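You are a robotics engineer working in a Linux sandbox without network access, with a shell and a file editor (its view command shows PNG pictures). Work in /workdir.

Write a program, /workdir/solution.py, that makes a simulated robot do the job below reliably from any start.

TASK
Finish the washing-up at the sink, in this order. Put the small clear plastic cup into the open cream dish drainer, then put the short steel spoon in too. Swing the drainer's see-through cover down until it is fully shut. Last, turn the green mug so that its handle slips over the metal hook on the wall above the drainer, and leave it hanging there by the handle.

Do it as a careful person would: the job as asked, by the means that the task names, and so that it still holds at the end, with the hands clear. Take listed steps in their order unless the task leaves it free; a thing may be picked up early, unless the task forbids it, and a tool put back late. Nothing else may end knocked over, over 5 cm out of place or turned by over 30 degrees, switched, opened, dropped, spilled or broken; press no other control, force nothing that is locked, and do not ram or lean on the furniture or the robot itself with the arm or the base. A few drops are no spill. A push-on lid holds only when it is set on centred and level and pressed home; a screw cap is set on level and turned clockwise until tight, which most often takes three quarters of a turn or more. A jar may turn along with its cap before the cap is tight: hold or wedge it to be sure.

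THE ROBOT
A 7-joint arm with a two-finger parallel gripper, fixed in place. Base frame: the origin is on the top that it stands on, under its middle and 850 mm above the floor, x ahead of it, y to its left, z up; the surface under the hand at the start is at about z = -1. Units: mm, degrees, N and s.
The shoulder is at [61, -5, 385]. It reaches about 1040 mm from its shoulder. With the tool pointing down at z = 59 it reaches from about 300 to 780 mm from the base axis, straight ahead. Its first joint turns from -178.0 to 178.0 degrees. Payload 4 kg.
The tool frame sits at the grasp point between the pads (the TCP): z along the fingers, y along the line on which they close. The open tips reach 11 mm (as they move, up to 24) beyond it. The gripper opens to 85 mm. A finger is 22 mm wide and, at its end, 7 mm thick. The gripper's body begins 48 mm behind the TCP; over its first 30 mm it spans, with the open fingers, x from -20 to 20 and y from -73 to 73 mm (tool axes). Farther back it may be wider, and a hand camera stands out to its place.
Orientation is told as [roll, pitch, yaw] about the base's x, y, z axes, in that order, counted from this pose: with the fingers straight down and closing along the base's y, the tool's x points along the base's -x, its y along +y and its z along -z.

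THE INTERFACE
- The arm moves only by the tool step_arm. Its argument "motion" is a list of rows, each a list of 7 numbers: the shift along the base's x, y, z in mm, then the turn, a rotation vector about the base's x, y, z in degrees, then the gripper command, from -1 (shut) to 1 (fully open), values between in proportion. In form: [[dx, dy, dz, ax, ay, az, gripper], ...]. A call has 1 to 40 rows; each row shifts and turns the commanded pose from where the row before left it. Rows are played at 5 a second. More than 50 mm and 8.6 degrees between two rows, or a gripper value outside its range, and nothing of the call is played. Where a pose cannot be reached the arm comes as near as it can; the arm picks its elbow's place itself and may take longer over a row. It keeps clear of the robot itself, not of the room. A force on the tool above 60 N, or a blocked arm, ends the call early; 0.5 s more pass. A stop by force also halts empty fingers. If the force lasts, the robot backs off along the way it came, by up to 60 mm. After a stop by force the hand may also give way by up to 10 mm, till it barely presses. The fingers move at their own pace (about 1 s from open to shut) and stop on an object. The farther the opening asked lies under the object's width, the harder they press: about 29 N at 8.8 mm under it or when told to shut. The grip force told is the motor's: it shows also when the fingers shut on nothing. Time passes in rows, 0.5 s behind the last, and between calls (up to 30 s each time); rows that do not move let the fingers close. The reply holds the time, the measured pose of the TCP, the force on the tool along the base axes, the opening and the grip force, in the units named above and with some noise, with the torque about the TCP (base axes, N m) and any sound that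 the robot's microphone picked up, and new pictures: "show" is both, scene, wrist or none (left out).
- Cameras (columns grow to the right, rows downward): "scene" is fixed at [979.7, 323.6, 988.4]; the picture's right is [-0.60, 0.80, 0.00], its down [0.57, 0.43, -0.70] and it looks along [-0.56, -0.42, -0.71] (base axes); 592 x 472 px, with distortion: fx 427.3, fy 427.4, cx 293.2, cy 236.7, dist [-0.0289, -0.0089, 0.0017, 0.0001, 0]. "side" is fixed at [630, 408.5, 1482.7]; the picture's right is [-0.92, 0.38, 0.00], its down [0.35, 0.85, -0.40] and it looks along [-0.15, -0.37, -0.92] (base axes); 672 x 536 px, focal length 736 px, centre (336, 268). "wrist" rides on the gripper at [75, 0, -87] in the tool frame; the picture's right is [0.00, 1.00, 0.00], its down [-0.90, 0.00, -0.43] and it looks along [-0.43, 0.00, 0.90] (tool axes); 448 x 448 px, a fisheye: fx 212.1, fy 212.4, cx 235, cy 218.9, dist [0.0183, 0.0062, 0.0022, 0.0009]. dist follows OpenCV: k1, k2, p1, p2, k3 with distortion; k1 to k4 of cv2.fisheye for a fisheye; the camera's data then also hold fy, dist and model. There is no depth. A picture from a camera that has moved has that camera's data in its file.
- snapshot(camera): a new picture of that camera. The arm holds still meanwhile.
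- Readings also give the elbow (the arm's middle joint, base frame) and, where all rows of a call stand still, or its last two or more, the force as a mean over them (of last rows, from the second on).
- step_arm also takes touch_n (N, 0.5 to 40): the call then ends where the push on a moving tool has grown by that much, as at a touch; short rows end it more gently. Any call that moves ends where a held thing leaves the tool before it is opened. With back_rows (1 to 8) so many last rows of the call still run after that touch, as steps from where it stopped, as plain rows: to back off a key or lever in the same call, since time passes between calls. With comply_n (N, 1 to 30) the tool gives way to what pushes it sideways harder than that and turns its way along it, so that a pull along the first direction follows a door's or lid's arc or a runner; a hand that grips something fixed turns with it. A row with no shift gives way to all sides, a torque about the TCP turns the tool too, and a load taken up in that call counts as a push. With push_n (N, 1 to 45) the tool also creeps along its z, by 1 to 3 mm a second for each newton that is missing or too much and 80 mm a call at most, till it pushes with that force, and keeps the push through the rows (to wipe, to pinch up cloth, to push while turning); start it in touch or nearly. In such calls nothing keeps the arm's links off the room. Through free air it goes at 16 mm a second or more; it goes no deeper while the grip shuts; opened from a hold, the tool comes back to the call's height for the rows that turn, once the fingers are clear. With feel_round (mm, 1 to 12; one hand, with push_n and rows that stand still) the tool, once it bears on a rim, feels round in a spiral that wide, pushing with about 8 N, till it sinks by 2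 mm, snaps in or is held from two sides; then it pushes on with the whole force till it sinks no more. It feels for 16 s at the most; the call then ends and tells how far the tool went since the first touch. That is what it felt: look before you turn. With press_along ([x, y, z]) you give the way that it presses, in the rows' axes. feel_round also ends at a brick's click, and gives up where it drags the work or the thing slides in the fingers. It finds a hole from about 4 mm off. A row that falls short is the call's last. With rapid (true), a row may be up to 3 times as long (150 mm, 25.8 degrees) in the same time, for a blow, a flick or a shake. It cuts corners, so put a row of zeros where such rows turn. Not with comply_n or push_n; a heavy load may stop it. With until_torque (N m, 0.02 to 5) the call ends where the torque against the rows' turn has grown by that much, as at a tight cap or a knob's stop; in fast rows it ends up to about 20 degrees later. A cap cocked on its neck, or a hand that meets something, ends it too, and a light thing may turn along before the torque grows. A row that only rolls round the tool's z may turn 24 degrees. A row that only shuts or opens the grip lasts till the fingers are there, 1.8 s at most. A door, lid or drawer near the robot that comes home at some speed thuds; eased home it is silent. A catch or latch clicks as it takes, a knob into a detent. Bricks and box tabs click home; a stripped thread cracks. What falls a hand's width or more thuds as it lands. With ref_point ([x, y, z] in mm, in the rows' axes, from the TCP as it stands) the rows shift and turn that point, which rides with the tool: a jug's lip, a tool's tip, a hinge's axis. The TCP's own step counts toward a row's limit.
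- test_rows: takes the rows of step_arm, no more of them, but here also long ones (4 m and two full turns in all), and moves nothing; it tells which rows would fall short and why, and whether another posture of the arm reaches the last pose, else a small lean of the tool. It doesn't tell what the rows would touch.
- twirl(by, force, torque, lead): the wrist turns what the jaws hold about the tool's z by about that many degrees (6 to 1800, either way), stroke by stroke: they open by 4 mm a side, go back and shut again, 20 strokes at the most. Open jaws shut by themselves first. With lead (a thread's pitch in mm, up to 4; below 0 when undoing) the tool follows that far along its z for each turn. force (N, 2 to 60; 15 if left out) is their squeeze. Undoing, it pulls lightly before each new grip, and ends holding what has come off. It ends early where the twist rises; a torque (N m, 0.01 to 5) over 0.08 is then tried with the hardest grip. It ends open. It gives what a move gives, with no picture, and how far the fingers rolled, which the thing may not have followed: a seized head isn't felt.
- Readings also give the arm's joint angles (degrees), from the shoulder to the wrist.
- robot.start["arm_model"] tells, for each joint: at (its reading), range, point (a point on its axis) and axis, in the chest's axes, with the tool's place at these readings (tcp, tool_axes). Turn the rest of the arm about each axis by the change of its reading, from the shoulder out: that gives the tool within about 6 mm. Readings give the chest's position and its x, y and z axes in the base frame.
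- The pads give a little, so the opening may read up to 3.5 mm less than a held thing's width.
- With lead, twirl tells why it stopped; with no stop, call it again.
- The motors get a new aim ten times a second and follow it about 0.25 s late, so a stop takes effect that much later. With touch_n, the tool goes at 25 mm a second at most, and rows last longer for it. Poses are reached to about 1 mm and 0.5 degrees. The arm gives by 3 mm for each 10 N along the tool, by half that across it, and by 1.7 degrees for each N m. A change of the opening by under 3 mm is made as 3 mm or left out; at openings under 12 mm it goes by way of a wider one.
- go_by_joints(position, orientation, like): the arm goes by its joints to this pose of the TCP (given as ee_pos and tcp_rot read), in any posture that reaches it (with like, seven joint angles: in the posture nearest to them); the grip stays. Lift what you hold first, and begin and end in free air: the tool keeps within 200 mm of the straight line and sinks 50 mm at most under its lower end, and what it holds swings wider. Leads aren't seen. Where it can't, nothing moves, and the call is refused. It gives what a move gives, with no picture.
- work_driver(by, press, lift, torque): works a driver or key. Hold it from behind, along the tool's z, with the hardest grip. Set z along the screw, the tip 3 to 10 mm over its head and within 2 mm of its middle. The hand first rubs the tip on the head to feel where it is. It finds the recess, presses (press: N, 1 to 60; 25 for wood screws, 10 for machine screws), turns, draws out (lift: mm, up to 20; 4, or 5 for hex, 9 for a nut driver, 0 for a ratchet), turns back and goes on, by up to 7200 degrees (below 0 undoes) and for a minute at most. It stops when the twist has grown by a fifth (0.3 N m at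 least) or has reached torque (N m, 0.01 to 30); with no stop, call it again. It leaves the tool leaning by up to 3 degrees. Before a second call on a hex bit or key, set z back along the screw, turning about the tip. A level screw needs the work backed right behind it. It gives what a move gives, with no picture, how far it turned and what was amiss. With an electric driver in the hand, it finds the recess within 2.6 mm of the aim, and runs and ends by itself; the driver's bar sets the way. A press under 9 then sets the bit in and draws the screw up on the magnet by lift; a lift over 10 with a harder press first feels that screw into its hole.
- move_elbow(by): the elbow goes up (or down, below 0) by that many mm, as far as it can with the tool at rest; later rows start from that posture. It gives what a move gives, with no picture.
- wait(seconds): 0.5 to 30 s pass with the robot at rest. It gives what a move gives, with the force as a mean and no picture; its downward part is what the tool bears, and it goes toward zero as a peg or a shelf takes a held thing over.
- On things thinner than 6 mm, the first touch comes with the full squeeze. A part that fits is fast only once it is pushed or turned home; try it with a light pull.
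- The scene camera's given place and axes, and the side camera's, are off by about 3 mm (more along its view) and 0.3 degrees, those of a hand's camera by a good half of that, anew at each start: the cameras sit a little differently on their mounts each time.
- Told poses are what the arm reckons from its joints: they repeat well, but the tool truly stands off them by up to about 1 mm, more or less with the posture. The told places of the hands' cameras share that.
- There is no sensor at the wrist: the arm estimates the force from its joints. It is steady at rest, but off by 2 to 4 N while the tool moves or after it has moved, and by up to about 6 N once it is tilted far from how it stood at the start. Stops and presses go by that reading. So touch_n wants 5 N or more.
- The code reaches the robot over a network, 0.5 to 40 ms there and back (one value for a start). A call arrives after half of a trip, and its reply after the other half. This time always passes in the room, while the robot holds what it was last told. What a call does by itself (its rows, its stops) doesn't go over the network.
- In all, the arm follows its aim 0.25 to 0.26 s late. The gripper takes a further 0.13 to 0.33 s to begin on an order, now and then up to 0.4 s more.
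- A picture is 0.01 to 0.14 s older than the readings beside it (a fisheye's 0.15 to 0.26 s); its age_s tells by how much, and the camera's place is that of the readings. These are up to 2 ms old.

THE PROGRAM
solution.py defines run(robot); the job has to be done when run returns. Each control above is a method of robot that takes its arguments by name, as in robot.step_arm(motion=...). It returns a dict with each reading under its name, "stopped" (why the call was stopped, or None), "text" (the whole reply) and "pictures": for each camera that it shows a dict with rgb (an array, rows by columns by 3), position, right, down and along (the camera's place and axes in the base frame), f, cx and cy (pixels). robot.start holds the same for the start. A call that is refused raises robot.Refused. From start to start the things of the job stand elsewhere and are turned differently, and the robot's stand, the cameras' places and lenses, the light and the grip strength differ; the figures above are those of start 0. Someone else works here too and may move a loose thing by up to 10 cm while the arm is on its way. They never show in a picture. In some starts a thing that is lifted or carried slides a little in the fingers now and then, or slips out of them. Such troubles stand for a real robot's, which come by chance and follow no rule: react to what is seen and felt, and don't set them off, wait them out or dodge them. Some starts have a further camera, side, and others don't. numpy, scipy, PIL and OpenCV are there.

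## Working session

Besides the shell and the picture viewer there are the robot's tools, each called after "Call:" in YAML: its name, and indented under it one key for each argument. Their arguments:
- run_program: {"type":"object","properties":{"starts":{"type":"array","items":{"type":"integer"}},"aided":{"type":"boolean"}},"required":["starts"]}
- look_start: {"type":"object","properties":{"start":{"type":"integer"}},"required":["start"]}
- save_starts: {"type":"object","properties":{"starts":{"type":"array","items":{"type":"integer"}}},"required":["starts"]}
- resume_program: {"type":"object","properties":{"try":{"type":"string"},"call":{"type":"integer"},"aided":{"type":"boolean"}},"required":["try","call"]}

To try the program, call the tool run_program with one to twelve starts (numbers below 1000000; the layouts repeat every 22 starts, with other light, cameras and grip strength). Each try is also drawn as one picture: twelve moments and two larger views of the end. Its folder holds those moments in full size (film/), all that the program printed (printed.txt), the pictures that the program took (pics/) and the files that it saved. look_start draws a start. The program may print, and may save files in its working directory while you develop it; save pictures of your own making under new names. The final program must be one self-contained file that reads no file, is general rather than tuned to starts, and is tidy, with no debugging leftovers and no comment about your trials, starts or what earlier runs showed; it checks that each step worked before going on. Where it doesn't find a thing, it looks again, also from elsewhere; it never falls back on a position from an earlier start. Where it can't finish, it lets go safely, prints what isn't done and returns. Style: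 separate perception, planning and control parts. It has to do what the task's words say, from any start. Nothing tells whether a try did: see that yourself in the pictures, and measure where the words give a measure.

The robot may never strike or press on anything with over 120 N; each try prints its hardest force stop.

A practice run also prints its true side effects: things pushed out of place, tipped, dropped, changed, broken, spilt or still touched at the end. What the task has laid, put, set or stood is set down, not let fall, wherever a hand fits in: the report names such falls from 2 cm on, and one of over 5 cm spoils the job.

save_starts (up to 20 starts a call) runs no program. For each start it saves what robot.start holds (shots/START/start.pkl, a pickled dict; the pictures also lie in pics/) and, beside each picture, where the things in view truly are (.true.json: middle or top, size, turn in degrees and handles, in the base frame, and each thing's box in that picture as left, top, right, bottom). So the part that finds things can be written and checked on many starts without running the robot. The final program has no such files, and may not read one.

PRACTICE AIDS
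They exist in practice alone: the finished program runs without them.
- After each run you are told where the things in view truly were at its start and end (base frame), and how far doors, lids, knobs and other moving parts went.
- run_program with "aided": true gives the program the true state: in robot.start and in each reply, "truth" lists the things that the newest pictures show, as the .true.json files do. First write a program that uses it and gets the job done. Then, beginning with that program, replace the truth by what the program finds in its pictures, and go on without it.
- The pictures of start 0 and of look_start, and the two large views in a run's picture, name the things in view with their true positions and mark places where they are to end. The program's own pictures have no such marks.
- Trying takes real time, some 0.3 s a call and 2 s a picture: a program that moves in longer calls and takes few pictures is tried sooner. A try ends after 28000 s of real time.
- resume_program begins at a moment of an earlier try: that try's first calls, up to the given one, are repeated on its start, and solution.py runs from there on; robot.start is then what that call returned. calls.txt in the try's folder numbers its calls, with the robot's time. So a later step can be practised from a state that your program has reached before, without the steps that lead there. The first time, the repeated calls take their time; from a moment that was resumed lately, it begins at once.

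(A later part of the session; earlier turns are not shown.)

```bash
cd /workdir && cat src/3_planning.py
```

```text
# ======================================================================================
# Planning
# ======================================================================================

class ArmModel:
    """Kinematics of the arm for whole batches of joint angles, and its outline as balls."""

    # (from joint, to joint, part of the way, radius) and (joint, offset along its axis, radius)
    LINK_BALLS = [(1, 3, .2, 58), (1, 3, .35, 50), (1, 3, .5, 48), (1, 3, .65, 50), (1, 3, .82, 58),
                  (3, 5, .2, 56), (3, 5, .35, 46), (3, 5, .5, 41), (3, 5, .65, 40), (3, 5, .82, 48),
                  (5, 6, .3, 48), (5, 6, .55, 40), (5, 6, .8, 40)]
    JOINT_BALLS = [(3, -28, 54), (3, 28, 54), (5, -22, 44), (5, 22, 44)]

    def __init__(self, start):
        model = start["arm_model"]
        chest = shift(start["chest position"])
        chest[:3, :3] = np.transpose(start["chest axes"])
        self.at = np.array(model["at"])
        self.low, self.high = np.transpose(model["range"])
        self.points = apply(chest, model["point"])
        self.axes = unit(np.array(model["axis"]) @ chest[:3, :3].T)
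        x, _, z = np.array(model["tool_axes"])
        self.home = chest @ frame(model["tcp"], z, x)

    def forward(self, joints):
        """Tool poses, joint points and joint axes for joints of shape (n, 7)."""
        count = len(joints)
        spins = np.radians(joints - self.at)[..., None] * self.axes
        turns = Rotation.from_rotvec(spins.reshape(-1, 3)).as_matrix().reshape(count, 7, 3, 3)
        motion = np.tile(np.eye(4), (count, 1, 1))
        points, axes = np.empty((2, count, 7, 3))
        for i in range(7):
            points[:, i] = motion[:, :3, :3] @ self.points[i] + motion[:, :3, 3]
            axes[:, i] = motion[:, :3, :3] @ self.axes[i]
            motion[:, :3, :3] = motion[:, :3, :3] @ turns[:, i]
            motion[:, :3, 3] = points[:, i] - motion[:, :3, :3] @ self.points[i]
        return motion @ self.home, points, axes

    def solve(self, joints, goal, rounds):
        """Least-motion steps towards the goal, as the robot takes them; gives joints and misses."""
        for done in range(rounds + 1):
            tools, points, axes = self.forward(joints)
            spin = Rotation.from_matrix(goal[:3, :3] @ tools[:, :3, :3].transpose(0, 2, 1)).as_rotvec()
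            error = np.hstack([(goal[:3, 3] - tools[:, :3, 3]) / 1000, 0.3 * spin])
            miss = 1000 * np.abs(error).max(1)
            if done == rounds or miss.max() < 0.2:
                return joints, miss
            effect = np.concatenate([np.cross(axes, tools[:, None, :3, 3] - points) / 1000, 0.3 * axes], 2)
            damped = effect.transpose(0, 2, 1) @ effect + 1e-4 * np.eye(6)
            step = (effect @ np.linalg.solve(damped, error[..., None]))[..., 0]
            step *= np.minimum(1, 0.5 / (np.abs(step).max(1, keepdims=True) + 1e-9))
            joints = np.clip(joints + np.degrees(step), self.low, self.high)

    def track(self, joints, poses):
        """Joint paths (n, poses, 7) that follow the poses from these joints, and their worst misses."""
        path, worst = [], np.zeros(len(joints))
        for pose in poses:
            joints, miss = self.solve(joints, pose, 3)
            path.append(joints)
            worst = np.maximum(worst, miss)
        return np.stack(path, 1), worst

    def slack(self, joints):
        """Degrees left to the nearest joint limit; a stretched elbow counts as one."""
        low = self.low + 10 * (np.arange(7) == 3)
        return np.minimum(joints - low, self.high - joints).min(-1)

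    def balls(self, joints, hand):
        """Centres (n, balls, 3) and radii of the arm's balls, followed by those of the hand."""
        tools, points, axes = self.forward(joints)
        centres = [points[:, a] + part * (points[:, b] - points[:, a]) for a, b, part, _ in self.LINK_BALLS]
        centres += [points[:, joint] + offset * axes[:, joint] for joint, offset, _ in self.JOINT_BALLS]
        carried = hand[:, :3] @ tools[:, :3, :3].transpose(0, 2, 1) + tools[:, None, :3, 3]
        radii = [ball[-1] for ball in self.LINK_BALLS + self.JOINT_BALLS]
        return np.concatenate([np.stack(centres, 1), carried], 1), np.r_[radii, hand[:, 3]]


def hand_balls(opening, fingers=True, load=()):
    """The hand as balls (x, y, z, radius) in the tool frame, with those of what it carries."""
    balls = [(0, 0, -135, 40), (0, 0, -105, 40), (-40, 0, -100, 25), (82, 0, -98, 21), (55, 0, -115, 14),
             (58, 0, -155, 22), (0, 0, -66, 22)]
    for side in (-1, 1):
        balls += [(58, 30 * side, -155, 22), (0, (42 + opening / 9) * side, -70, 22),
                  (0, (opening / 2 + 13) * side, -34 - (FULL_OPENING - opening) / 12, 20)]
        if fingers:
            tip = FINGER_REACH - 13 * (opening / FULL_OPENING) ** 2
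            balls += [(0, (opening / 2 + 3) * side, tip - depth, 11) for depth in (8, 28)]
    return np.array(balls + list(load), float)


def box(pose, low, high):
    """A box as (pose of its middle, half sizes)."""
    low, high = np.array(low, float), np.array(high, float)
    return pose @ shift((low + high) / 2), (high - low) / 2


def panels(pose, profile, half_width):
    """Thin boxes along a (y, z) profile that is drawn out along x."""
    boxes = []
    for a, b in zip(profile, profile[1:]):
        run = np.array([0.0, b[0] - a[0], b[1] - a[1]])
        boxes.append(box(pose @ frame((0, *a), run, X), (-half_width, -3, 0), (half_width, 3, np.linalg.norm(run))))
    return boxes


def drainer_boxes(drainer):
    """The tub with its ribs and fixed hood."""
    half, back, front, _ = TUB_RIM
    boxes = [box(drainer, (-half + 20, back + 20, 0), (half - 20, front - 20, TUB_FLOOR_Z)),
             box(drainer, (-5, -100, 0), (140, 155, 55))]
    boxes += panels(drainer, [(front - 35, 0), (front - 20, TUB_RIM_Z)], half - 25)
    boxes += [box(drainer, (-half + 15, front - 18, TUB_RIM_Z - 14), (half - 15, front + 2, TUB_RIM_Z + 2)),
              box(drainer, (-half, back, 0), (half, back + 35, 210))]
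    boxes += panels(drainer, [(back + 10, 200), (-100, 270), (0, 279)], 190)
    for side in (np.eye(4), np.diag([-1.0, 1, 1, 1])):
        boxes += [box(drainer @ side, (half - 32, back, 0), (half - 16, front - 25, TUB_RIM_Z)),
                  box(drainer @ side, (half - 18, back, TUB_RIM_Z - 14), (half + 2, front - 15, TUB_RIM_Z + 2)),
                  box(drainer @ side, (182, back + 10, TUB_RIM_Z), (191, 3, 275))]
    return boxes


def cover_boxes(drainer, angle):
    cover = drainer @ cover_pose(angle)
    boxes = panels(cover, COVER_PROFILE, 192) + [box(cover, TAB - np.divide(TAB_SIZE, 2), TAB + np.divide(TAB_SIZE, 2))]
    for x in (-192, 182):
        boxes += [box(cover, (x, 0, 128), (x + 10, 150, 270)), box(cover, (x, 150, 128), (x + 10, 210, 215))]
    return boxes


def kitchen_boxes(wall):
    """Counter, wall, hook and tap around a frame that lies on the counter under the hook's foot."""
    return [box(np.eye(4), (-2000, -2000, -100), (2000, 2000, COUNTER_Z)),
            box(wall, (-2000, -200, 0), (2000, 0, 2000)),
            box(wall, (-4, 0, 482), (4, 46, 520)),
            box(wall, (285, 12, 0), (345, 102, 262)),
            box(wall, (305, 72, 200), (365, 224, 268))]


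def stand_boxes():
    """The robot's own plate, first link and camera mast."""
    base = np.eye(4)
    return [box(base, (-95, -132, 0), (122, 215, 102)), box(base, (15, -45, 0), (105, 45, 300)),
            box(base, (-80, 145, 0), (-30, 195, 1000))]


class Space:
    """Boxes that the robot has to keep clear of."""

    def __init__(self, boxes):
        self.inverse = np.array([invert(pose) for pose, _ in boxes], np.float32)
        self.half = np.array([half for _, half in boxes], np.float32)

    def gaps(self, centres, radii):
        """Distance from each ball to the nearest box."""
        flat = np.ascontiguousarray(centres.reshape(-1, 3).T, np.float32)
        nearest = np.full(flat.shape[1], np.inf, np.float32)
        for inverse, half in zip(self.inverse, self.half):
            outside = np.abs(inverse[:3, :3] @ flat + inverse[:3, 3:]) - half[:, None]
            np.maximum(outside, 0, out=outside)
            np.minimum(nearest, np.einsum("ij,ij->j", outside, outside), out=nearest)
        return np.sqrt(nearest).reshape(centres.shape[:-1]) - radii


@dataclass
class Plan:
    """A stretch of tool poses, with the grip (the tool in the thing's frame) and the thing's goal."""

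    poses: list
    penalty: float = 0.0
    grip: np.ndarray = None
    goal: object = None
    score: float = 0.0
    joints: np.ndarray = None
    end: np.ndarray = None


class Planner:
    """Picks postures for stretches of tool motion, and finds joint paths between postures."""

    TRAVEL_WEIGHTS = np.array([1.0, 1.0, 0.7, 0.7, 0.45, 0.45, 0.25])
    TRAVEL_GAP = 35.0

    def __init__(self, model):
        self.model = model
        self.random = np.random.default_rng(0)

    def gaps(self, joints, space, hand):
        """Clearance of the arm and of the hand, for joints of any leading shape."""
        centres, radii = self.model.balls(joints.reshape(-1, 7), hand)
        gaps = space.gaps(centres, radii)
        shape = joints.shape[:-1]
        return gaps[:, :-len(hand)].min(1).reshape(shape), gaps[:, -len(hand):].min(1).reshape(shape)

    @classmethod
    def travel(cls, a, b):
        return np.linalg.norm((a - b) * cls.TRAVEL_WEIGHTS, axis=-1)

    def postures(self, pose, joints, count=80):
        """A spread of joint angles that put the tool at this pose."""
        seeds = self.random.uniform(self.model.low, self.model.high, (count, 7)) * [.6, .6, .7, .8, .9, .8, .9]
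        seeds[:count // 4] = joints + self.random.normal(0, 25, (count // 4, 7))
        seeds[0] = joints
        found, miss = self.model.solve(np.clip(seeds, self.model.low, self.model.high), pose, 30)
        return found[miss < 0.5]

    def rate(self, starts, poses, space, hand):
        """How well the tool can follow the poses from each posture (below 0 it cannot), and the last postures."""
        paths, miss = self.model.track(starts, subdivide(poses[:1] + poses, 25, 6))
        arm_gap, hand_gap = (gap.min(1) for gap in self.gaps(paths, space, hand))
        slack = self.model.slack(paths).min(1)
        wrist_bend = np.abs(paths[..., 5]).min(1)
        jump = np.abs(np.diff(paths, axis=1, prepend=paths[:, :1])).max((1, 2))
        score = (100 + np.minimum(arm_gap, 30) + np.minimum(arm_gap, 60) + 2 * np.minimum(hand_gap, 20)
                 + 2 * np.minimum(slack, 15) + 1.5 * np.minimum(wrist_bend, 30) - np.maximum(jump - 12, 0))
        fault = np.minimum.reduce([arm_gap - 15, hand_gap, slack - 2, wrist_bend - 10, 1.5 - miss, 30 - jump])
        return np.where(fault < 0, fault, score), paths[:, -1]

    def hopeful(self, plans, space, hand):
        """The plans that keep the hand clear, the most promising first."""
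        hopes = []
        for plan in plans:
            poses = np.array(plan.poses)
            poses = np.concatenate([poses, (poses[1:] + poses[:-1]) / 2])
            centres = hand[:, :3] @ poses[:, :3, :3].transpose(0, 2, 1) + poses[:, None, :3, 3]
            gap = space.gaps(centres, hand[:, 3]).min()
            if gap > 0:
                hopes.append((2 * min(gap, 20) - plan.penalty + self.random.uniform(0, 1), plan))
        return [plan for _, plan in sorted(hopes, key=lambda hope: -hope[0])]

    def feasible(self, plans, joints, space, hand, effort):
        """Yields the plans that the arm can follow, each with its score and its best first and last postures."""
        for plan in plans:
            starts = self.postures(plan.poses[0], joints)
            if len(starts):
                rating, ends = self.rate(starts, plan.poses, space, hand)
                score = np.where(rating > 0, rating - plan.penalty - effort * self.travel(starts, joints), -np.inf)
                if rating.max() > 0:
                    yield replace(plan, score=score.max(), joints=starts[score.argmax()], end=ends[score.argmax()])

    @staticmethod
    def best(plans, among):
        plans = list(itertools.islice(plans, among))
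        if not plans:
            raise Impasse("no clear way for the arm was found")
        return max(plans, key=lambda plan: plan.score)

    def choose(self, plans, joints, space, hand, among=8, effort=0.15):
        """The best among so many of the most promising plans that the arm can follow."""
        return self.best(self.feasible(self.hopeful(plans, space, hand), joints, space, hand, effort), among)

    def choose_with_sequel(self, plans, joints, space, hand, sequels, effort):
        """The plan that scores best together with the best of the plans that can follow it."""
        def scored_with_sequel(plans):
            for plan in plans:
                with contextlib.suppress(Impasse):
                    yield replace(plan, score=plan.score + self.choose(sequels(plan), plan.end, space, hand, 2, effort).score)

        plans = (plan for plan in self.hopeful(plans, space, hand) if self.hopeful(sequels(plan), space, hand))
        return self.best(scored_with_sequel(self.feasible(plans, joints, space, hand, 0.15)), 10)

    def way_out(self, joints, pose, space, hand):
        """The pose, straight back along the tool, from which the arm can travel."""
        poses = [backed(pose, length) for length in range(0, 101, 20)]
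        path = self.model.track(joints[None], poses)[0][0]
        return poses[np.minimum(np.minimum(*self.gaps(path, space, hand)), self.TRAVEL_GAP).argmax()]

    def route(self, start, goal, space, hand):
        """Joint waypoints from start to goal that keep clear (two trees grown until they meet)."""
        ends = np.array([start, goal])
        end_gaps = np.minimum(*self.gaps(ends, space, hand))

        def free_part(a, b):
            """How much of each straight piece from a to b is clear."""
            count = int(np.clip(self.travel(a, b).max() / 1.5, 4, 90))
            parts = np.arange(1, count + 1) / count
            joints = a[:, None] + parts[:, None] * (b - a)[:, None]
            near_ends = end_gaps - 2 + 0.8 * self.travel(joints[..., None, :], ends)
            clear = np.minimum(*self.gaps(joints, space, hand)) >= np.minimum(self.TRAVEL_GAP, near_ends.min(-1))
            return np.cumprod(clear, 1).sum(1) / count

        if free_part(ends[:1], ends[1:])[0] == 1:
            return [start, goal]
        return self.shorten(self.connect(ends, free_part), free_part)

    def connect(self, ends, free_part):
        trees = [[[end]] for end in ends]
        for _ in range(60):
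            for tree, end in zip(trees, ends):
                tips = np.array([branch[-1] for branch in tree])
                spread = self.random.uniform(3, 35, (40, 1)) / self.TRAVEL_WEIGHTS ** 0.5
                aims = tips[self.random.integers(len(tips), size=40)] + spread * self.random.normal(size=(40, 7))
                aims = np.clip(aims, self.model.low + 4, self.model.high - 4)
                nearest = self.travel(aims[:, None], tips).argmin(1)
                for index, aim, part in zip(nearest, aims, free_part(tips[nearest], aims)):
                    if part > 0.3:
                        tree.append(tree[index] + [tips[index] + part * (aim - tips[index])])
            first, second = (self.random.integers(len(tree), size=40) for tree in trees)
            second[:15] = 0
            a, b = (np.array([tree[i][-1] for i in picks]) for tree, picks in zip(trees, (first, second)))
            joined = [trees[0][i] + trees[1][k][::-1] for i, k, part in zip(first, second, free_part(a, b)) if part == 1]
            if joined:
                return min(joined, key=self.length)
        raise Impasse("no clear path for the arm was found")

    def length(self, path):
        return self.travel(np.array(path[1:]), np.array(path[:-1])).sum() + 8 * len(path)

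    def shorten(self, path, free_part):
        """Drops waypoints and draws the others in, as long as the path stays clear."""
        for _ in range(4):
            index = 1
            while index < len(path) - 1:
                before, here, after = path[index - 1:index + 2]
                if free_part(before[None], after[None])[0] == 1:
                    del path[index]
                    continue
                line = before + self.random.uniform(0, 1, (16, 1)) * (after - before)
                tries = here + self.random.uniform(0, 1, (16, 7)) * self.random.uniform(0.2, 1, (16, 1)) * (line - here)
                befores, afters = np.tile(before, (16, 1)), np.tile(after, (16, 1))
                clear = np.minimum(free_part(befores, tries), free_part(tries, afters)) == 1
                path[index] = min([here, *tries[clear]], key=lambda via: self.length([before, via, after]))
                index += 1
        return path
```

```bash
cd /workdir && cat src/3b_plans.py src/4_control.py
```

```text
HOVER = {"cup": 75.0, "spoon": 100.0, "mug": 75.0}
BALLS = {"cup": [(0, 0, 24, 30), (0, 0, 58, 40)],
         "spoon": [(-55, 0, 4, 10), (-30, 0, 6, 10), (-5, 0, 8, 10), (30, 0, 8, 19), (52, 0, 8, 19)],
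         "mug": [(0, 0, 22, 45), (0, 0, 56, 45), (60, 0, 28, 15), (60, 0, 57, 15)]}
BOUNDS = {"cup": ((-35, -35, 0), (35, 35, 82)), "mug": ((-35, -35, 0), (70, 35, 82))}


def obstacles(room, without=()):
    """The space that the room's things take up, but for the named ones."""
    boxes = drainer_boxes(room.drainer) + kitchen_boxes(room.hook) + stand_boxes()
    if "cover" not in without:
        for angle in (0, COVER_OPEN) if room.cover_angle is None else (room.cover_angle,):
            boxes += cover_boxes(room.drainer, angle)
    boxes += [box(thing.pose, *BOUNDS[name]) for name, thing in room.things.items() if name in BOUNDS and name not in without]
    return Space(boxes)


def in_goal(spot):
    """Whether a spot in the drainer's frame lies well on the flat part of its floor."""
    return -150 < spot[0] < -30 and -5 < spot[1] < 165


def carried_balls(grip, balls):
    """Balls of a held thing, from its own frame into the tool's."""
    balls = np.array(balls, float)
    balls[:, :3] = apply(invert(grip), balls[:, :3])
    return balls.tolist()


def rim_grip(radius, height, azimuth, side, lean=0.0, tilt=0.0):
    """The tool pose, in a vessel's frame, that pinches its wall with one finger inside."""
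    spot = np.array([radius, 0.0, height])
    return turn(Z, azimuth) @ turn(X, tilt, spot - 8 * Z) @ turn(Y, lean, spot) @ frame(spot, -Z, side * Y)


def view_pose(eye, target, up, pitch=20.0):
    """The tool pose that puts the camera at eye, with the target well above the fingers in its picture."""
    return frame(eye, np.subtract(target, eye), up) @ turn(Y, -pitch) @ invert(CAMERA_IN_TOOL)


def views_from_above(drainer, spot, unlike=None):
    """Plans for looking down on a spot in the drainer's frame, if need be from an eye well away from another."""
    plans = []
    for offset in itertools.product((0, -90, 90), (0, 80, 150), (0, 80)):
        target, eye = apply(drainer, [(*spot[:2], COUNTER_Z), np.add((*spot[:2], 278), offset)])
        penalty = 0.4 * np.linalg.norm(offset) + (0 if unlike is None else max(0, 80 - np.linalg.norm((eye - unlike)[:2])))
        plans += [Plan([view_pose(eye, target, heading(yaw))], penalty) for yaw in range(0, 360, 45)]
    return plans


def views_from(pose, eye, target):
    """Plans for looking at a target from an eye, both given in this frame, with the hand rolled any way."""
    eye, target = apply(pose, [eye, target])
    level = frame(eye, target - eye, pose[:3, 0])
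    return [Plan([view_pose(eye, target, (level @ turn(Z, roll))[:3, 0])]) for roll in range(0, 360, 45)]


def way_into_drainer(drainer, thing, grip, spot):
    """Poses of the tool that carry a thing from its place to above a spot in the drainer."""
    start = invert(drainer) @ thing.place
    inside = in_tub(start[:3, 3])
    low = inside and (thing.name == "cup" or distance(start, spot)[0] < 20)
    height = start[2, 3] + 22 if low else TUB_RIM_Z + 26
    yaws = bearing(start[:3, 0]) + np.array([0.2, 0.85]) * wrap(bearing(spot[:3, 0]) - bearing(start[:3, 0]))
    round_front = [standing(start[0, 3], max(start[1, 3], 250), height, yaws[0]),
                   standing(spot[0, 3] + 20, max(spot[1, 3], 200), height, yaws[1])]
    stops = [raised(start, height - start[2, 3]), *([] if inside else round_front), raised(spot, height - spot[2, 3])]
    return [drainer @ stop @ thing.lie @ grip for stop in stops]


def stowing_plans(drainer, thing, grip, spot, penalty):
    """Going down on a thing and carrying it to above its spot; or only lifting it, to go on from there by the joints."""
    pick = thing.pose @ grip
    poses = [backed(pick, HOVER[thing.name]), raised(pick, 14 * (thing.name == "spoon"))]
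    poses += way_into_drainer(drainer, thing, grip, spot)
    return [Plan(poses, penalty, grip, spot), Plan(poses[:3], penalty + 90, grip, spot)]


def all_stowing_plans(drainer, thing, grips, spots):
    """Stowing plans for each grip with each spot; both come with their penalties."""
    return [plan for (grip, first), (spot, second) in itertools.product(grips, spots)
            for plan in stowing_plans(drainer, thing, grip, spot, first + second)]


def lowering_plans(drainer, thing, plan):
    """The way on from a stowing plan: down to just above the spot and back out."""
    low = drainer @ raised(plan.goal, 12) @ thing.lie @ plan.grip
    return [Plan([way_into_drainer(drainer, thing, plan.grip, plan.goal)[-1], low, backed(low, HOVER[thing.name])])]


def cup_plans(room, cup):
    """Plans for taking an upright cup by its wall and standing it at the back of the drainer, gripped from the front."""
    plans = []
    own_yaw = bearing((invert(room.drainer) @ cup.place)[:3, 0])
    endings = [(36, 120, 15, 0), (36, 30, -15, 10), (52, 90, 0, 30), (52, 120, 0, 30), (52, 60, -15, 40),
               (36, 120, 30, 60), (36, 0, -30, 60)]
    for yaw, side, (depth, final, tilt, penalty) in itertools.product(range(0, 360, 15), (1, -1), endings):
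        grip = rim_grip(CUP_TOP_R - 1, CUP_HEIGHT - 5, yaw - own_yaw, side, 8, tilt)
        spot = standing(-108, depth, TUB_FLOOR_Z, own_yaw + final - yaw)
        plans += stowing_plans(room.drainer, cup, grip, spot, penalty + 0.1 * abs(wrap(yaw - final)))
    return plans


def fallen_cup_plans(room, cup):
    """Plans for taking a cup that has fallen over round its girth, and laying it in the drainer as it lies."""
    if cup.rest == "lying":
        grips = [(turn(Z, lean) @ turn(Y, tilt, 30 * Z) @ frame((-abs(lean) / 4, 0, 30), X, side * Z), abs(lean) + abs(tilt - 9))
                 for lean, tilt, side in itertools.product((0, -15, 15, -30, 30), (9, -11, 29, -26, 44), (1, -1))]
    else:
        grips = [(turn(Z, yaw) @ turn(Y, tilt, 25 * Z) @ frame(25 * Z, Z, X), abs(tilt))
                 for yaw, tilt in itertools.product(range(0, 360, 30), (0, -20, 20))]
    own_yaw = bearing((invert(room.drainer) @ cup.place)[:3, 0])
    spots = [(standing(-88, 40, TUB_FLOOR_Z, own_yaw + spin), 0.2 * abs(spin)) for spin in range(-135, 181, 45)]
    return all_stowing_plans(room.drainer, cup, grips, spots)


def spoon_plans(room, spoon):
    """Plans for taking the spoon by its neck and laying it where the drainer's floor is free, best in front of the cup."""
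    places = [(x, y, yaw, 0.3 * np.hypot(x + 88, y - 122) + 0.15 * abs(yaw - 25))
              for x, y, yaw in itertools.product((-120, -88, -56), (38, 66, 94, 122, 140), range(-65, 91, 30))]
    spots = [(standing(x, y, TUB_FLOOR_Z, yaw + flip), penalty) for x, y, yaw, penalty in places for flip in (0, 180)]
    around = obstacles(room, ["spoon"])
    balls = np.array(BALLS["spoon"])
    spots = [(spot, penalty) for spot, penalty in spots
             if around.gaps(apply(room.drainer @ raised(spot, 20), balls[:, :3]), balls[:, 3]).min() > 0]
    if in_goal(room.spot(spoon)):
        spots.append((invert(room.drainer) @ spoon.place, -30))
    grips = [(turn(Y, tilt, (2, 0, 0)) @ frame((2, 0, FINGER_REACH), -Z, side * X), 2 * abs(tilt))
             for side in (1, -1) for tilt in (0, -15, 15, -25, 25, -35, 35)]
    return all_stowing_plans(room.drainer, spoon, grips, spots)


def cover_arc(drainer, grip, angle):
    """Poses of the tool that lead the tab from this angle to just above its seat."""
    return [drainer @ cover_pose(a) @ grip for a in np.linspace(angle, 4, int(angle / 6) + 2)]


def cover_plans(drainer, angle):
    plans = []
    for skew, side in itertools.product((0, 15, 30, 45, -15), (1, -1)):
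        grip = turn(Z, skew, TAB) @ frame(TAB + 21 * Y, -Y, side * X)
        arc = cover_arc(drainer, grip, angle)
        plans.append(Plan([backed(arc[0], 60)] + arc + [backed(arc[-1], 60)], abs(skew) * 0.3, grip))
    return plans


def pressing_plans(drainer, angle):
    """Plans for pressing the tab of a cover that stands ajar down with the shut fingers' tips."""
    tools = [turn(X, -tilt, TAB) @ frame(TAB + (FINGER_REACH + 2.5) * Z, -Z, side * X) for tilt in (20, 35) for side in (1, -1)]
    return [Plan([raised(drainer @ cover_pose(angle) @ tool, 25), raised(drainer @ tool, -3)]) for tool in tools]


def mug_plans(room, mug):
    """Plans for pinching the mug's rim anywhere but at the handle, and lifting it a little."""
    plans = []
    for azimuth, side, tilt in itertools.product(range(60, 301, 15), (1, -1), (0, -10, 10, -20, 20, -30, 30)):
        grip = rim_grip(MUG_R - 2, MUG_HEIGHT - 6, azimuth, side, 0, tilt)
        penalty = 0.6 * abs(tilt) + 0.2 * max(azimuth - 195, 75 - azimuth, 0)
        pick = mug.pose @ grip
        plans.append(Plan([backed(pick, HOVER["mug"]), pick, raised(pick, 60)], penalty, grip))
    return plans


def mug_on_hook(hook, out, height, along, swing, skew, pitch):
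    """The mug lying mouth towards the robot, with a point of its handle's outer bar at (out, height).

    At swing 0 the handle points at the wall, at swing 90 it points up.
    """
    attitude = turn(Z, -skew) @ turn(Y, pitch) @ turn(X, -swing) @ frame((0, 0, 0), -X, -Y)
    return hook @ shift(0, out, height) @ attitude @ shift(-67, 0, -along)


def hanging_plans(hook, grip):
    """Plans that bring the handle before the hook, over it and down on it, turn the mug down and draw back."""
    stages = [(85, 545, 45, 0), (27, 535, 45, 0), (27, 497, 45, 0)]
    stages += [(25, 495, 45 + swing / 10, swing) for swing in (15, 30, 45, 60)]
    plans = []
    for skew, pitch, penalty in ((20, 28, 0), (22, 35, 5), (25, 42, 12)):
        poses = [mug_on_hook(hook, *stage, skew, pitch) @ grip for stage in stages]
        plans.append(Plan(poses + [backed(poses[-1], 70)], penalty, grip, (skew, pitch)))
    return plans


@dataclass
class Handling:
    """How a thing in a certain rest is taken: its plans, and the fingers' opening on the way to it."""

    plans: object
    opening: float


HANDLING = {("cup", "upright"): Handling(cup_plans, 36), ("cup", "lying"): Handling(fallen_cup_plans, 76),
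            ("cup", "inverted"): Handling(fallen_cup_plans, 80), ("spoon", "upright"): Handling(spoon_plans, 27),
            **{("mug", rest): Handling(mug_plans, 34) for rest in KINDS["mug"].rests}}
# ======================================================================================
# Control
# ======================================================================================

TOOL_DOWN = np.diag([-1.0, 1.0, -1.0])


class Arm:
    """Turns poses and joint paths into calls of the robot, and keeps its latest readings."""

    def __init__(self, robot):
        self.robot = robot
        self.model = ArmModel(robot.start)
        self.reply = robot.start
        self.aim = self.pose
        self.asked_opening = FULL_OPENING

    @property
    def pose(self):
        pose = shift(self.reply["ee_pos"])
        pose[:3, :3] = Rotation.from_euler("xyz", self.reply["tcp_rot"], degrees=True).as_matrix() @ TOOL_DOWN
        return pose

    @property
    def joints(self):
        return np.array(self.reply["joint angles"], float)

    @property
    def opening(self):
        return self.reply["gripper_width"]

    @property
    def balls(self):
        """The arm and the hand as rows of centres and radii."""
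        hand = hand_balls(self.opening)
        balls = np.column_stack([part.squeeze() for part in self.model.balls(self.joints[None], hand)])
        balls[-len(hand):, :3] = apply(self.pose, hand[:, :3])
        return balls

    def play(self, poses, **options):
        """One row for each pose; gives the reason if the robot stopped early."""
        grip = 2 * self.asked_opening / FULL_OPENING - 1
        for first in range(0, len(poses), 40):
            batch = poses[first:first + 40]
            rows = [[*map(float, np.hstack(difference(a, b))), grip] for a, b in zip([self.aim] + batch, batch)]
            self.reply = self.robot.step_arm(motion=rows, **options)
            if self.reply["stopped"]:
                self.aim = self.pose
                return self.reply["stopped"]
            self.aim = batch[-1]
        return None

    def move(self, poses, speed=150, turn_speed=35, **options):
        """Goes straight from pose to pose, setting off and arriving gently."""
        rows = subdivide([self.aim] + list(poses), speed / 5, turn_speed / 5)
        if len(rows) > 2 and "touch_n" not in options:
            halves = [subdivide([a, b], *(np.array(distance(a, b)) / 1.9 + 1e-6))
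                      for a, b in ((self.aim, rows[0]), (rows[-2], rows[-1]))]
            rows = halves[0] + rows[1:-1] + halves[1]
        return self.play(rows, **options)

    def grip(self, opening):
        self.asked_opening = opening
        return self.play([self.aim])

    def hop(self, joints):
        """Goes by the joints to this posture, or to one next to it if the robot refuses."""
        for nearby in joints + np.outer([0, 0.04, 0.08, 0.15], self.joints - joints):
            pose = self.model.forward(nearby[None])[0][0]
            angles = Rotation.from_matrix(pose[:3, :3] @ TOOL_DOWN).as_euler("xyz", degrees=True)
            try:
                self.reply = self.robot.go_by_joints(position=pose[:3, 3].tolist(), orientation=angles.tolist(),
                                                     like=nearby.tolist())
            except self.robot.Refused:
                continue
            self.aim = self.pose if self.reply["stopped"] else pose
            return self.reply["stopped"]
        return self.move(self.model.forward(np.linspace(self.joints, joints, 8)[1:])[0])

    def follow(self, route):
        """Goes along straight pieces between the joint waypoints."""
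        for a, b in zip(route, route[1:]):
            for joints in np.linspace(a, b, int(np.ceil(Planner.travel(a, b) / 45)) + 1)[1:]:
                stop = self.hop(joints)
                if stop:
                    return stop
        return None

    def look(self, cameras=("wrist",)):
        """A view from each of these cameras, once the arm has been at rest for longer than their pictures lag."""
        self.reply = self.robot.wait(seconds=0.5)
        return [View(self.robot.snapshot(camera=camera)["pictures"][camera], self.balls) for camera in cameras]
```

```bash
cd /workdir && cat src/5_task.py; cat dev/debug.py dev/inject.py
```

```text
# ======================================================================================
# The job
# ======================================================================================

LOOKOUTS = [(130, 300), (260, 130), (-70, 60), (-80, 310), (-260, 120)]
HOOK_EYES = [(-130, 130, 560), (-10, 170, 540), (-100, 190, 610)]
THREADING_SHIFTS = [(0, 0, 0), (0, -5, 0), (0, 5, 0), (-8, 0, 0), (8, 0, 0)]
EMPTY_GRIP = 1.2
SHUT_ANGLE = 1.3


@dataclass
class Load:
    """What the hand holds: the thing as it lay, the plan it was taken by, and the posture above its old place."""

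    thing: Thing
    plan: Plan
    lifted: np.ndarray = None


class Job:
    """Does the steps with the arm, by what the cameras show of the room."""

    def __init__(self, robot):
        self.arm = Arm(robot)
        self.planner = Planner(self.arm.model)
        self.room = Room()
        self.first_pictures = robot.start["pictures"]
        self.load = None

    # ---- Moving ----------------------------------------------------------------------

    def hand(self):
        carried = carried_balls(self.load.plan.grip, BALLS[self.load.thing.name]) if self.load else ()
        return hand_balls(self.arm.opening, load=carried)

    def check(self, stop=None):
        """Raises if the hand has lost its load, or if a move that should have run freely was stopped."""
        if self.load and self.arm.opening < EMPTY_GRIP:
            thing, grip = self.load.thing, self.load.plan.grip
            below = shift(*(self.arm.pose @ invert(grip))[:2, 3], COUNTER_Z)
            self.room.things[thing.name], self.load = Thing(thing.name, "upright", below, 0.0), None
            raise Trouble(f"the {thing.name} slipped out of the fingers")
        if stop:
            raise Trouble(f"the arm {stop}")

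    def go(self, joints):
        if Planner.travel(joints, self.arm.joints) > 3:
            self.check(self.arm.follow(self.planner.route(self.arm.joints, joints, obstacles(self.room), self.hand())))

    def set_down(self, depth):
        """Lowers the load till it is borne, by this depth at the most, and lets go of it."""
        self.arm.move([raised(self.arm.aim, -depth)], 15 if depth < 50 else 25, touch_n=5)
        self.check()
        thing, grip = self.load.thing, self.load.plan.grip
        self.arm.grip(HANDLING[thing.name, thing.rest].opening)
        self.room.things[thing.name] = replace(thing, place=self.arm.pose @ invert(thing.lie @ grip))
        self.load = None

    def free_hand(self):
        """Sets down whatever the hand holds, where it came from if possible, and draws back."""
        if self.load and self.load.lifted is not None:
            with contextlib.suppress(Trouble):
                self.go(self.load.lifted)
        if self.load:
            with contextlib.suppress(Trouble):
                self.set_down(self.arm.aim[2, 3])
        if self.arm.asked_opening == 0:
            self.arm.grip(20)
        if self.room.hook is not None:
            self.arm.move([self.planner.way_out(self.arm.joints, self.arm.aim, obstacles(self.room), self.hand())], 60)

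    def persist(self, step):
        """Tries a step till it works, freeing the hand after each mishap."""
        troubles = []
        while len(troubles) < 9 and sum(isinstance(trouble, Impasse) for trouble in troubles) < 2:
            try:
                return step()
            except Trouble as trouble:
                print("Mishap:", trouble)
                troubles.append(trouble)
                self.free_hand()
        raise troubles[-1]

    # ---- Looking ---------------------------------------------------------------------

    def look_from(self, plans):
        self.go(self.planner.choose(plans, self.arm.joints, obstacles(self.room), self.hand(), 5).joints)
        view, = self.arm.look()
        view.drainer = self.room.watch_drainer(view)
        return view

    def get_bearings(self):
        """Finds the drainer, its open cover and the hook; looks again with the hand elsewhere if one is missing."""
        room = self.room
        views = [View(picture, self.arm.balls) for picture in self.first_pictures.values()]
        for side in (1, -1, -1, 1):
            room.take_overview(views)
            if room.hook is not None and room.cover_angle is not None:
                return
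            self.arm.move([turn(Z, 10 * side) @ raised(self.arm.aim, 30)], 60, 15)
            views = self.arm.look(self.first_pictures)
        raise Impasse("the drainer with its open cover and the hook were not found")

    def locate(self, name):
        """Looks for a thing where it was last known to be, then all round the drainer."""
        room, spots = self.room, LOOKOUTS
        if name in room.things:
            last = room.spot(room.things[name])[:2]
            spots = [last] + sorted(LOOKOUTS, key=lambda spot: np.linalg.norm(spot - last))
        for spot in spots:
            with contextlib.suppress(Impasse):
                views = [self.look_from(views_from_above(room.drainer, spot))]
                thing = find_thing(views, room.drainer, name, ["upright"])
                if not thing:
                    views.append(self.look_from(views_from_above(room.drainer, spot, views[0].eye)))
                    thing = find_thing(views, room.drainer, name, KINDS[name].rests, 0.85)
                if thing:
                    room.things[name] = thing
                    return thing
        raise Impasse(f"the {name} was not found")

    # ---- Cup and spoon ---------------------------------------------------------------

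    def take(self, name, sequels, effort):
        """Finds a thing and grips it in a way that also suits the best of the plans that follow."""
        arm, room = self.arm, self.room
        thing = self.locate(name)
        handling = HANDLING[name, thing.rest]
        plan = self.planner.choose_with_sequel(handling.plans(room, thing), arm.joints, obstacles(room, [name]),
                                               hand_balls(handling.opening), lambda plan: sequels(thing, plan), effort)
        arm.grip(handling.opening)
        self.go(plan.joints)
        thing = track_thing(arm.look()[0], thing, 9)
        if not thing:
            raise Trouble(f"the {name} is no longer where it was seen")
        room.things[name] = thing
        pick = thing.pose @ plan.grip
        self.check(arm.move([backed(pick, 45)], 80))
        if name == "spoon":
            self.check(arm.move([raised(pick, 10)], 25, touch_n=6))
            arm.move([raised(pick, -8)], 15, touch_n=5)
        else:
            self.check(arm.move([pick], 25, touch_n=6))
        arm.grip(0)
        if arm.opening < EMPTY_GRIP:
            raise Trouble(f"the fingers missed the {name}")
        self.load = Load(room.things.pop(name), plan)

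    def lift(self, pose):
        self.check(self.arm.move([pose], 100))
        self.load.lifted = self.arm.joints

    def put_in(self, name):
        arm, room = self.arm, self.room
        self.take(name, lambda thing, plan: lowering_plans(room.drainer, thing, plan), 0.6)
        thing, plan = self.load.thing, self.load.plan
        way = way_into_drainer(room.drainer, thing, plan.grip, plan.goal)
        self.lift(way[0])
        self.check(arm.move(way[1:len(plan.poses) - 2]))
        lowering = self.planner.choose(lowering_plans(room.drainer, thing, plan), arm.joints, obstacles(room),
                                       hand_balls(arm.opening), 1, 0.6)
        self.go(lowering.joints)
        self.check(arm.move(lowering.poses[:2], 100))
        self.set_down(26)
        self.check(arm.move([backed(arm.aim, HOVER[name])], 100))
        placed = replace(thing, place=room.drainer @ plan.goal)
        room.things[name] = track_thing(arm.look()[0], placed, 21) or self.locate(name)
        if not in_goal(room.spot(room.things[name])):
            raise Trouble(f"the {name} did not stay where it was put")

    def stow(self, name):
        """Puts a thing into the drainer; one that lies in there but cannot be taken again is left as it is."""
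        try:
            self.persist(lambda: self.put_in(name))
        except Trouble as trouble:
            if name not in self.room.things or not in_tub(self.room.spot(self.room.things[name])):
                raise
            print(f"The {name} went into the drainer, but may not have been set down properly: {trouble}")

    # ---- Cover -----------------------------------------------------------------------

    def swing_cover(self):
        """Leads the cover down by its tab, then lets the tab ride down between the loosened fingers."""
        arm, room = self.arm, self.room
        plan = self.planner.choose(cover_plans(room.drainer, room.cover_angle - 0.5), arm.joints,
                                   obstacles(room, ["cover"]), hand_balls(30, False), 10)
        self.go(plan.joints)
        view, = arm.look()
        angle, score = find_open_cover(view, room.watch_drainer(view))
        if score > 0.42 and abs(angle - room.cover_angle) > 5:
            room.cover_angle = angle
            raise Trouble("the cover is no longer where it was seen")
        arc = cover_arc(room.drainer, plan.grip, room.cover_angle - 0.5)
        room.cover_angle = None
        try:
            self.check(arm.move(arc[:1], 25, touch_n=6))
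            arm.grip(0)
            if arm.opening < EMPTY_GRIP:
                raise Trouble("the fingers missed the cover's tab")
            self.check(arm.move(arc[1:], 100, 25))
            arm.grip(16)
            seat = arm.aim[2, 3] - 21
            for _ in range(4):
                arm.move([raised(arm.aim, seat - arm.aim[2, 3])], 10, touch_n=5)
                if arm.pose[2, 3] < seat + 5:
                    break
                arm.move([raised(arm.pose, 2), shift(4 * room.drainer[:3, 1] + 2 * Z) @ arm.pose], 20)
            arm.move([raised(arm.pose, 2)], 20)
            room.cover_angle = 0.0
        finally:
            arm.grip(max(arm.asked_opening, 16))
            arm.move([backed(arm.aim, 60)], 60)

    def press_cover(self):
        arm, room = self.arm, self.room
        arm.grip(0)
        plan = self.planner.choose(pressing_plans(room.drainer, room.cover_angle), arm.joints,
                                   obstacles(room, ["cover"]), hand_balls(0, False))
        self.go(plan.joints)
        arm.move(plan.poses[1:], 15, touch_n=12)
        self.check(arm.move(plan.poses[:1], 60))

    def shut_cover(self):
        arm, room = self.arm, self.room
        arm.grip(35)
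        if room.cover_angle is None:
            room.take_overview(arm.look(self.first_pictures))
        if room.cover_angle is not None and room.cover_angle >= 20:
            self.look_from(views_from(room.drainer, (-30, 270, 420), (0, 40, 280)))
            self.swing_cover()
        elif room.cover_angle:
            self.press_cover()
        arm.grip(35)
        for eye in ((0, 240, 350), (-60, 270, 330)):
            view = self.look_from(views_from(room.drainer, eye, (0, 180, 130)))
            angle, score = find_low_cover(view, view.drainer)
            if score > 0.18 and angle <= SHUT_ANGLE:
                room.cover_angle = 0.0
                return
        room.cover_angle = angle if score > 0.18 else None
        raise Trouble("the cover is not seen to be shut")

    # ---- Mug -------------------------------------------------------------------------

    def look_at_hook(self, eye):
        return self.look_from(views_from(self.room.hook, eye, (0, 20, 520)))

    def measure_hook(self, first_view):
        views = [first_view]
        for eye in HOOK_EYES[1:]:
            views.append(self.look_at_hook(eye))
            rough, _ = best_fit([refine_hook(views[-1:], self.room.hook), find_hook(views[-1], self.room.drainer)])
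            hook, score = refine_hook(views, rough)
            if score > 0.33:
                self.room.hook = hook
                return
        raise Trouble("the hook is not seen from close by")

    def present_mug(self, hook):
        """Brings the mug before the hook, sees how it sits in the fingers, and gives the poses for hanging it."""
        arm = self.arm
        for effort in (0.2, 1.0):
            plan = self.planner.choose(hanging_plans(hook, self.load.plan.grip), arm.joints, obstacles(self.room),
                                       hand_balls(24), 3, effort)
            self.go(plan.joints)
            if effort < 1:
                grip = find_mug_grip(arm.look()[0], arm.pose, self.load.plan.grip)
                self.load.plan = self.load.plan if grip is None else replace(self.load.plan, grip=grip)
        return plan.poses

    def thread(self, before, above, seated):
        """Lowers the handle over the hook's tip; tells whether a light pull finds it caught, else goes back."""
        arm = self.arm
        self.check(arm.move([before], 50))
        if not arm.move([above], 25, touch_n=6):
            arm.move([seated], 20, touch_n=6)
        self.check()
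        if distance(arm.pose, seated)[0] < 10:
            seated = arm.aim
            caught = arm.move([shift(24 * self.room.hook[:3, 1]) @ seated], 12, touch_n=5)
            self.check()
            if caught:
                self.check(arm.move([seated], 25))
                return True
        arm.move([raised(arm.aim, above[2, 3] - arm.aim[2, 3])], 25, touch_n=10)
        self.check(arm.move([before], 50))
        return False

    def hang_mug(self):
        arm, room = self.arm, self.room
        view = self.look_at_hook(HOOK_EYES[0])
        if mug_hangs(view, room.hook):
            return
        self.measure_hook(view)
        self.take("mug", lambda thing, plan: hanging_plans(room.hook, plan.grip), 0.2)
        self.lift(raised(arm.aim, 60))
        for offset in THREADING_SHIFTS:
            poses = self.present_mug(room.hook @ shift(offset))
            if self.thread(*poses[:3]):
                break
        else:
            raise Trouble("the mug's handle did not catch on the hook")
        arm.move(poses[3:-1], 40, 15, touch_n=10)
        arm.grip(28)
        room.things["mug"], self.load = Thing("mug", "upright", room.hook @ shift(0, 45, 400), 0.0), None
        self.check(arm.move([backed(arm.aim, 70)], 40))
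        if not any(mug_hangs(self.look_at_hook(eye), room.hook) for eye in ((-110, 220, 520), (-40, 260, 500))):
            raise Trouble("the mug is not seen to hang on the hook")


def run(robot):
    job = Job(robot)
    steps = {"putting the cup into the drainer": lambda: job.stow("cup"),
             "putting the spoon into the drainer": lambda: job.stow("spoon"),
             "shutting the cover": lambda: job.persist(job.shut_cover),
             "hanging up the mug": lambda: job.persist(job.hang_mug)}
    try:
        job.get_bearings()
        for name, step in list(steps.items()):
            step()
            del steps[name]
    except Trouble as trouble:
        print(f"Stopped, as {trouble}. Not done: {', '.join(steps)}.")
    else:
        print("Done: cup and spoon are in the drainer, its cover is shut and the mug hangs on the hook.")


import pickle, sys, time, traceback
np.set_printoptions(precision=1,suppress=True,linewidth=220)
class Spy:
    def __init__(s,robot):
        s._r=robot; s.start=robot.start; s.Refused=robot.Refused; s.log=[]; s.n=0; s.last=robot.start; s.calls=[]
    def where(s):
        f=sys._getframe(2); out=[]
        while f:
            if isinstance(f.f_locals.get('self'),Job) and f.f_code.co_name not in ('persist','<lambda>','go','check','stow','<genexpr>','wrapped'):
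                out.append(f.f_code.co_name+(':'+f.f_locals['name'] if f.f_code.co_name=='put_in' else ''))
            f=f.f_back
        return '.'.join(out[::-1])
    def __getattr__(s,name):
        f=getattr(s._r,name)
        def g(**kw):
            s.n+=1; tag=s.where()
            try: r=f(**kw)
            except s.Refused as e:
                print('#',s.n,name,'REFUSED',str(e)[:90]); raise
            if name=='snapshot':
                s.log.append(dict(n=s.n,tag=tag,cam=kw['camera'],pic=r['pictures'][kw['camera']],ee=s.last['ee_pos'],rot=s.last['tcp_rot'],q=s.last['joint angles'],w=s.last['gripper_width'],truth=r.get('truth'),drainer=JOB.room.drainer,hook=JOB.room.hook))
                print(f"# {s.n} t{s.last['time_s']:.0f} pic {len(s.log)-1} {tag} w{s.last['gripper_width']}")
            elif 'ee_pos' in r:
                s.last=r; s.calls.append((s.n,name,tag,kw,{k:v for k,v in r.items() if k not in ('pictures','truth')}))
                known=('time_s','ee_pos','tcp_rot','wrist_f','wrist_t','gripper_w','grasp_f','joint','elbow','chest','stops so','hardest press','mean force')
                extra=[l for l in r['text'].split('\n') if not l.startswith(known) and 'as much as was asked' not in l]
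                if extra or 'touch_n' in kw:
                    D=JOB.room.drainer
                    print(f"# {s.n} t{r['time_s']:.0f} {name[:4]} {tag} D",apply(invert(D),r['ee_pos']) if D is not None else '','F',r['wrist_force'],'w',r['gripper_width'],[e[:80] for e in extra] if extra else ('touched' if r['stopped'] else 'free'))
            return r
        return g
def show(v):
    D=JOB.room.drainer
    if isinstance(v,Thing): return f'{v.rest} {v.score:.2f} {apply(invert(D),v.place[:3,3])} yaw {bearing((invert(D)@v.place)[:3,0]):.0f}'
    if isinstance(v,Plan): return f'n{len(v.poses)} score {v.score:.0f} pen {v.penalty:.0f} q {v.joints.round().astype(int)}'+(f' grip {v.grip[:3,3]} {v.grip[:3,2]}' if v.grip is not None else '')+(f' goal {v.goal[:2,3]} {bearing(v.goal[:3,0]):.0f}' if isinstance(v.goal,np.ndarray) else f' {v.goal or ""}')
    if isinstance(v,tuple): return ' '.join(map(show,v))
    if isinstance(v,np.ndarray) and v.shape==(4,4): return f'{v[:3,3]} {bearing(v[:3,0]):.1f}'
    if isinstance(v,(float,np.floating)): return f'{v:.2f}'
    return str(v)
def traced(f,quiet=lambda *a:False):
    def wrapped(*a,**k):
        t=time.process_time(); v=f(*a,**k)
        if JOB.room.drainer is not None and not quiet(*a) and 'scored_with_sequel' not in [x.name for x in traceback.extract_stack()]: print('    ',f.__name__,*[x for x in a if isinstance(x,str)],show(v),'(%.1fs)'%(time.process_time()-t))
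        return v
    return wrapped
for _n in ('find_thing','track_thing','find_mug_grip','mug_hangs','find_open_cover','find_low_cover','refine_hook','find_hook'): globals()[_n]=traced(globals()[_n])
Planner.choose=traced(Planner.choose,lambda s,plans,*a:len(plans[0].poses)==1); Planner.choose_with_sequel=traced(Planner.choose_with_sequel)
_init=Job.__init__
def _keep(self,robot):
    global JOB; JOB=self; _init(self,robot)
Job.__init__=_keep
_watch=Room.watch_drainer
def _w(self,view):
    before=self.drainer; ok=_watch(self,view)
    if ok is not before: print('     drainer',show(self.drainer),'moved',show(invert(before)@self.drainer))
    return ok
Room.watch_drainer=_w
_run=run
WRAP=lambda robot:robot
def run(robot):
    spy=Spy(WRAP(robot))
    try:
        with open('debug.txt','w',buffering=1) as f, contextlib.redirect_stdout(f):
            try: _run(spy)
            except Exception: traceback.print_exc(file=f)
            print('end t',spy.last['time_s'],'drainer',show(JOB.room.drainer))
    finally:
        for l in open('debug.txt'):
            if not l.startswith(('#','   ')): print(l.rstrip()[:110])
        pickle.dump(spy.log,open('log.pkl','wb')); pickle.dump(spy.calls,open('calls.pkl','wb'))
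class Inject:
    """lets the cup and the spoon fall once, at a random point of their way"""
    def __init__(s,robot):
        s._r=robot; s.start=robot.start; s.Refused=robot.Refused; s.done=set()
        s.rng=np.random.default_rng(int(robot.start['pictures']['scene']['rgb'].sum()))
    def __getattr__(s,n): return getattr(s._r,n)
    def step_arm(s,motion,**k):
        L=JOB.load
        if L and L.lifted is not None and L.thing.name in ('cup','spoon') and L.thing.name not in s.done and len(motion)>8:
            s.done.add(L.thing.name); n=int(s.rng.integers(1,len(motion)))
            r=s._r.step_arm(motion=motion[:n])
            if r['stopped']: return r
            print('INJECT',L.thing.name,'at',apply(invert(JOB.room.drainer),r['ee_pos']))
            s._r.step_arm(motion=[[0]*6+[-0.4]]); s._r.wait(seconds=0.5); r=dict(s._r.step_arm(motion=[[0]*6+[-1]])); r['stopped']='stopped: injected'
            return r
        return s._r.step_arm(motion=motion,**k)
WRAP=Inject
```

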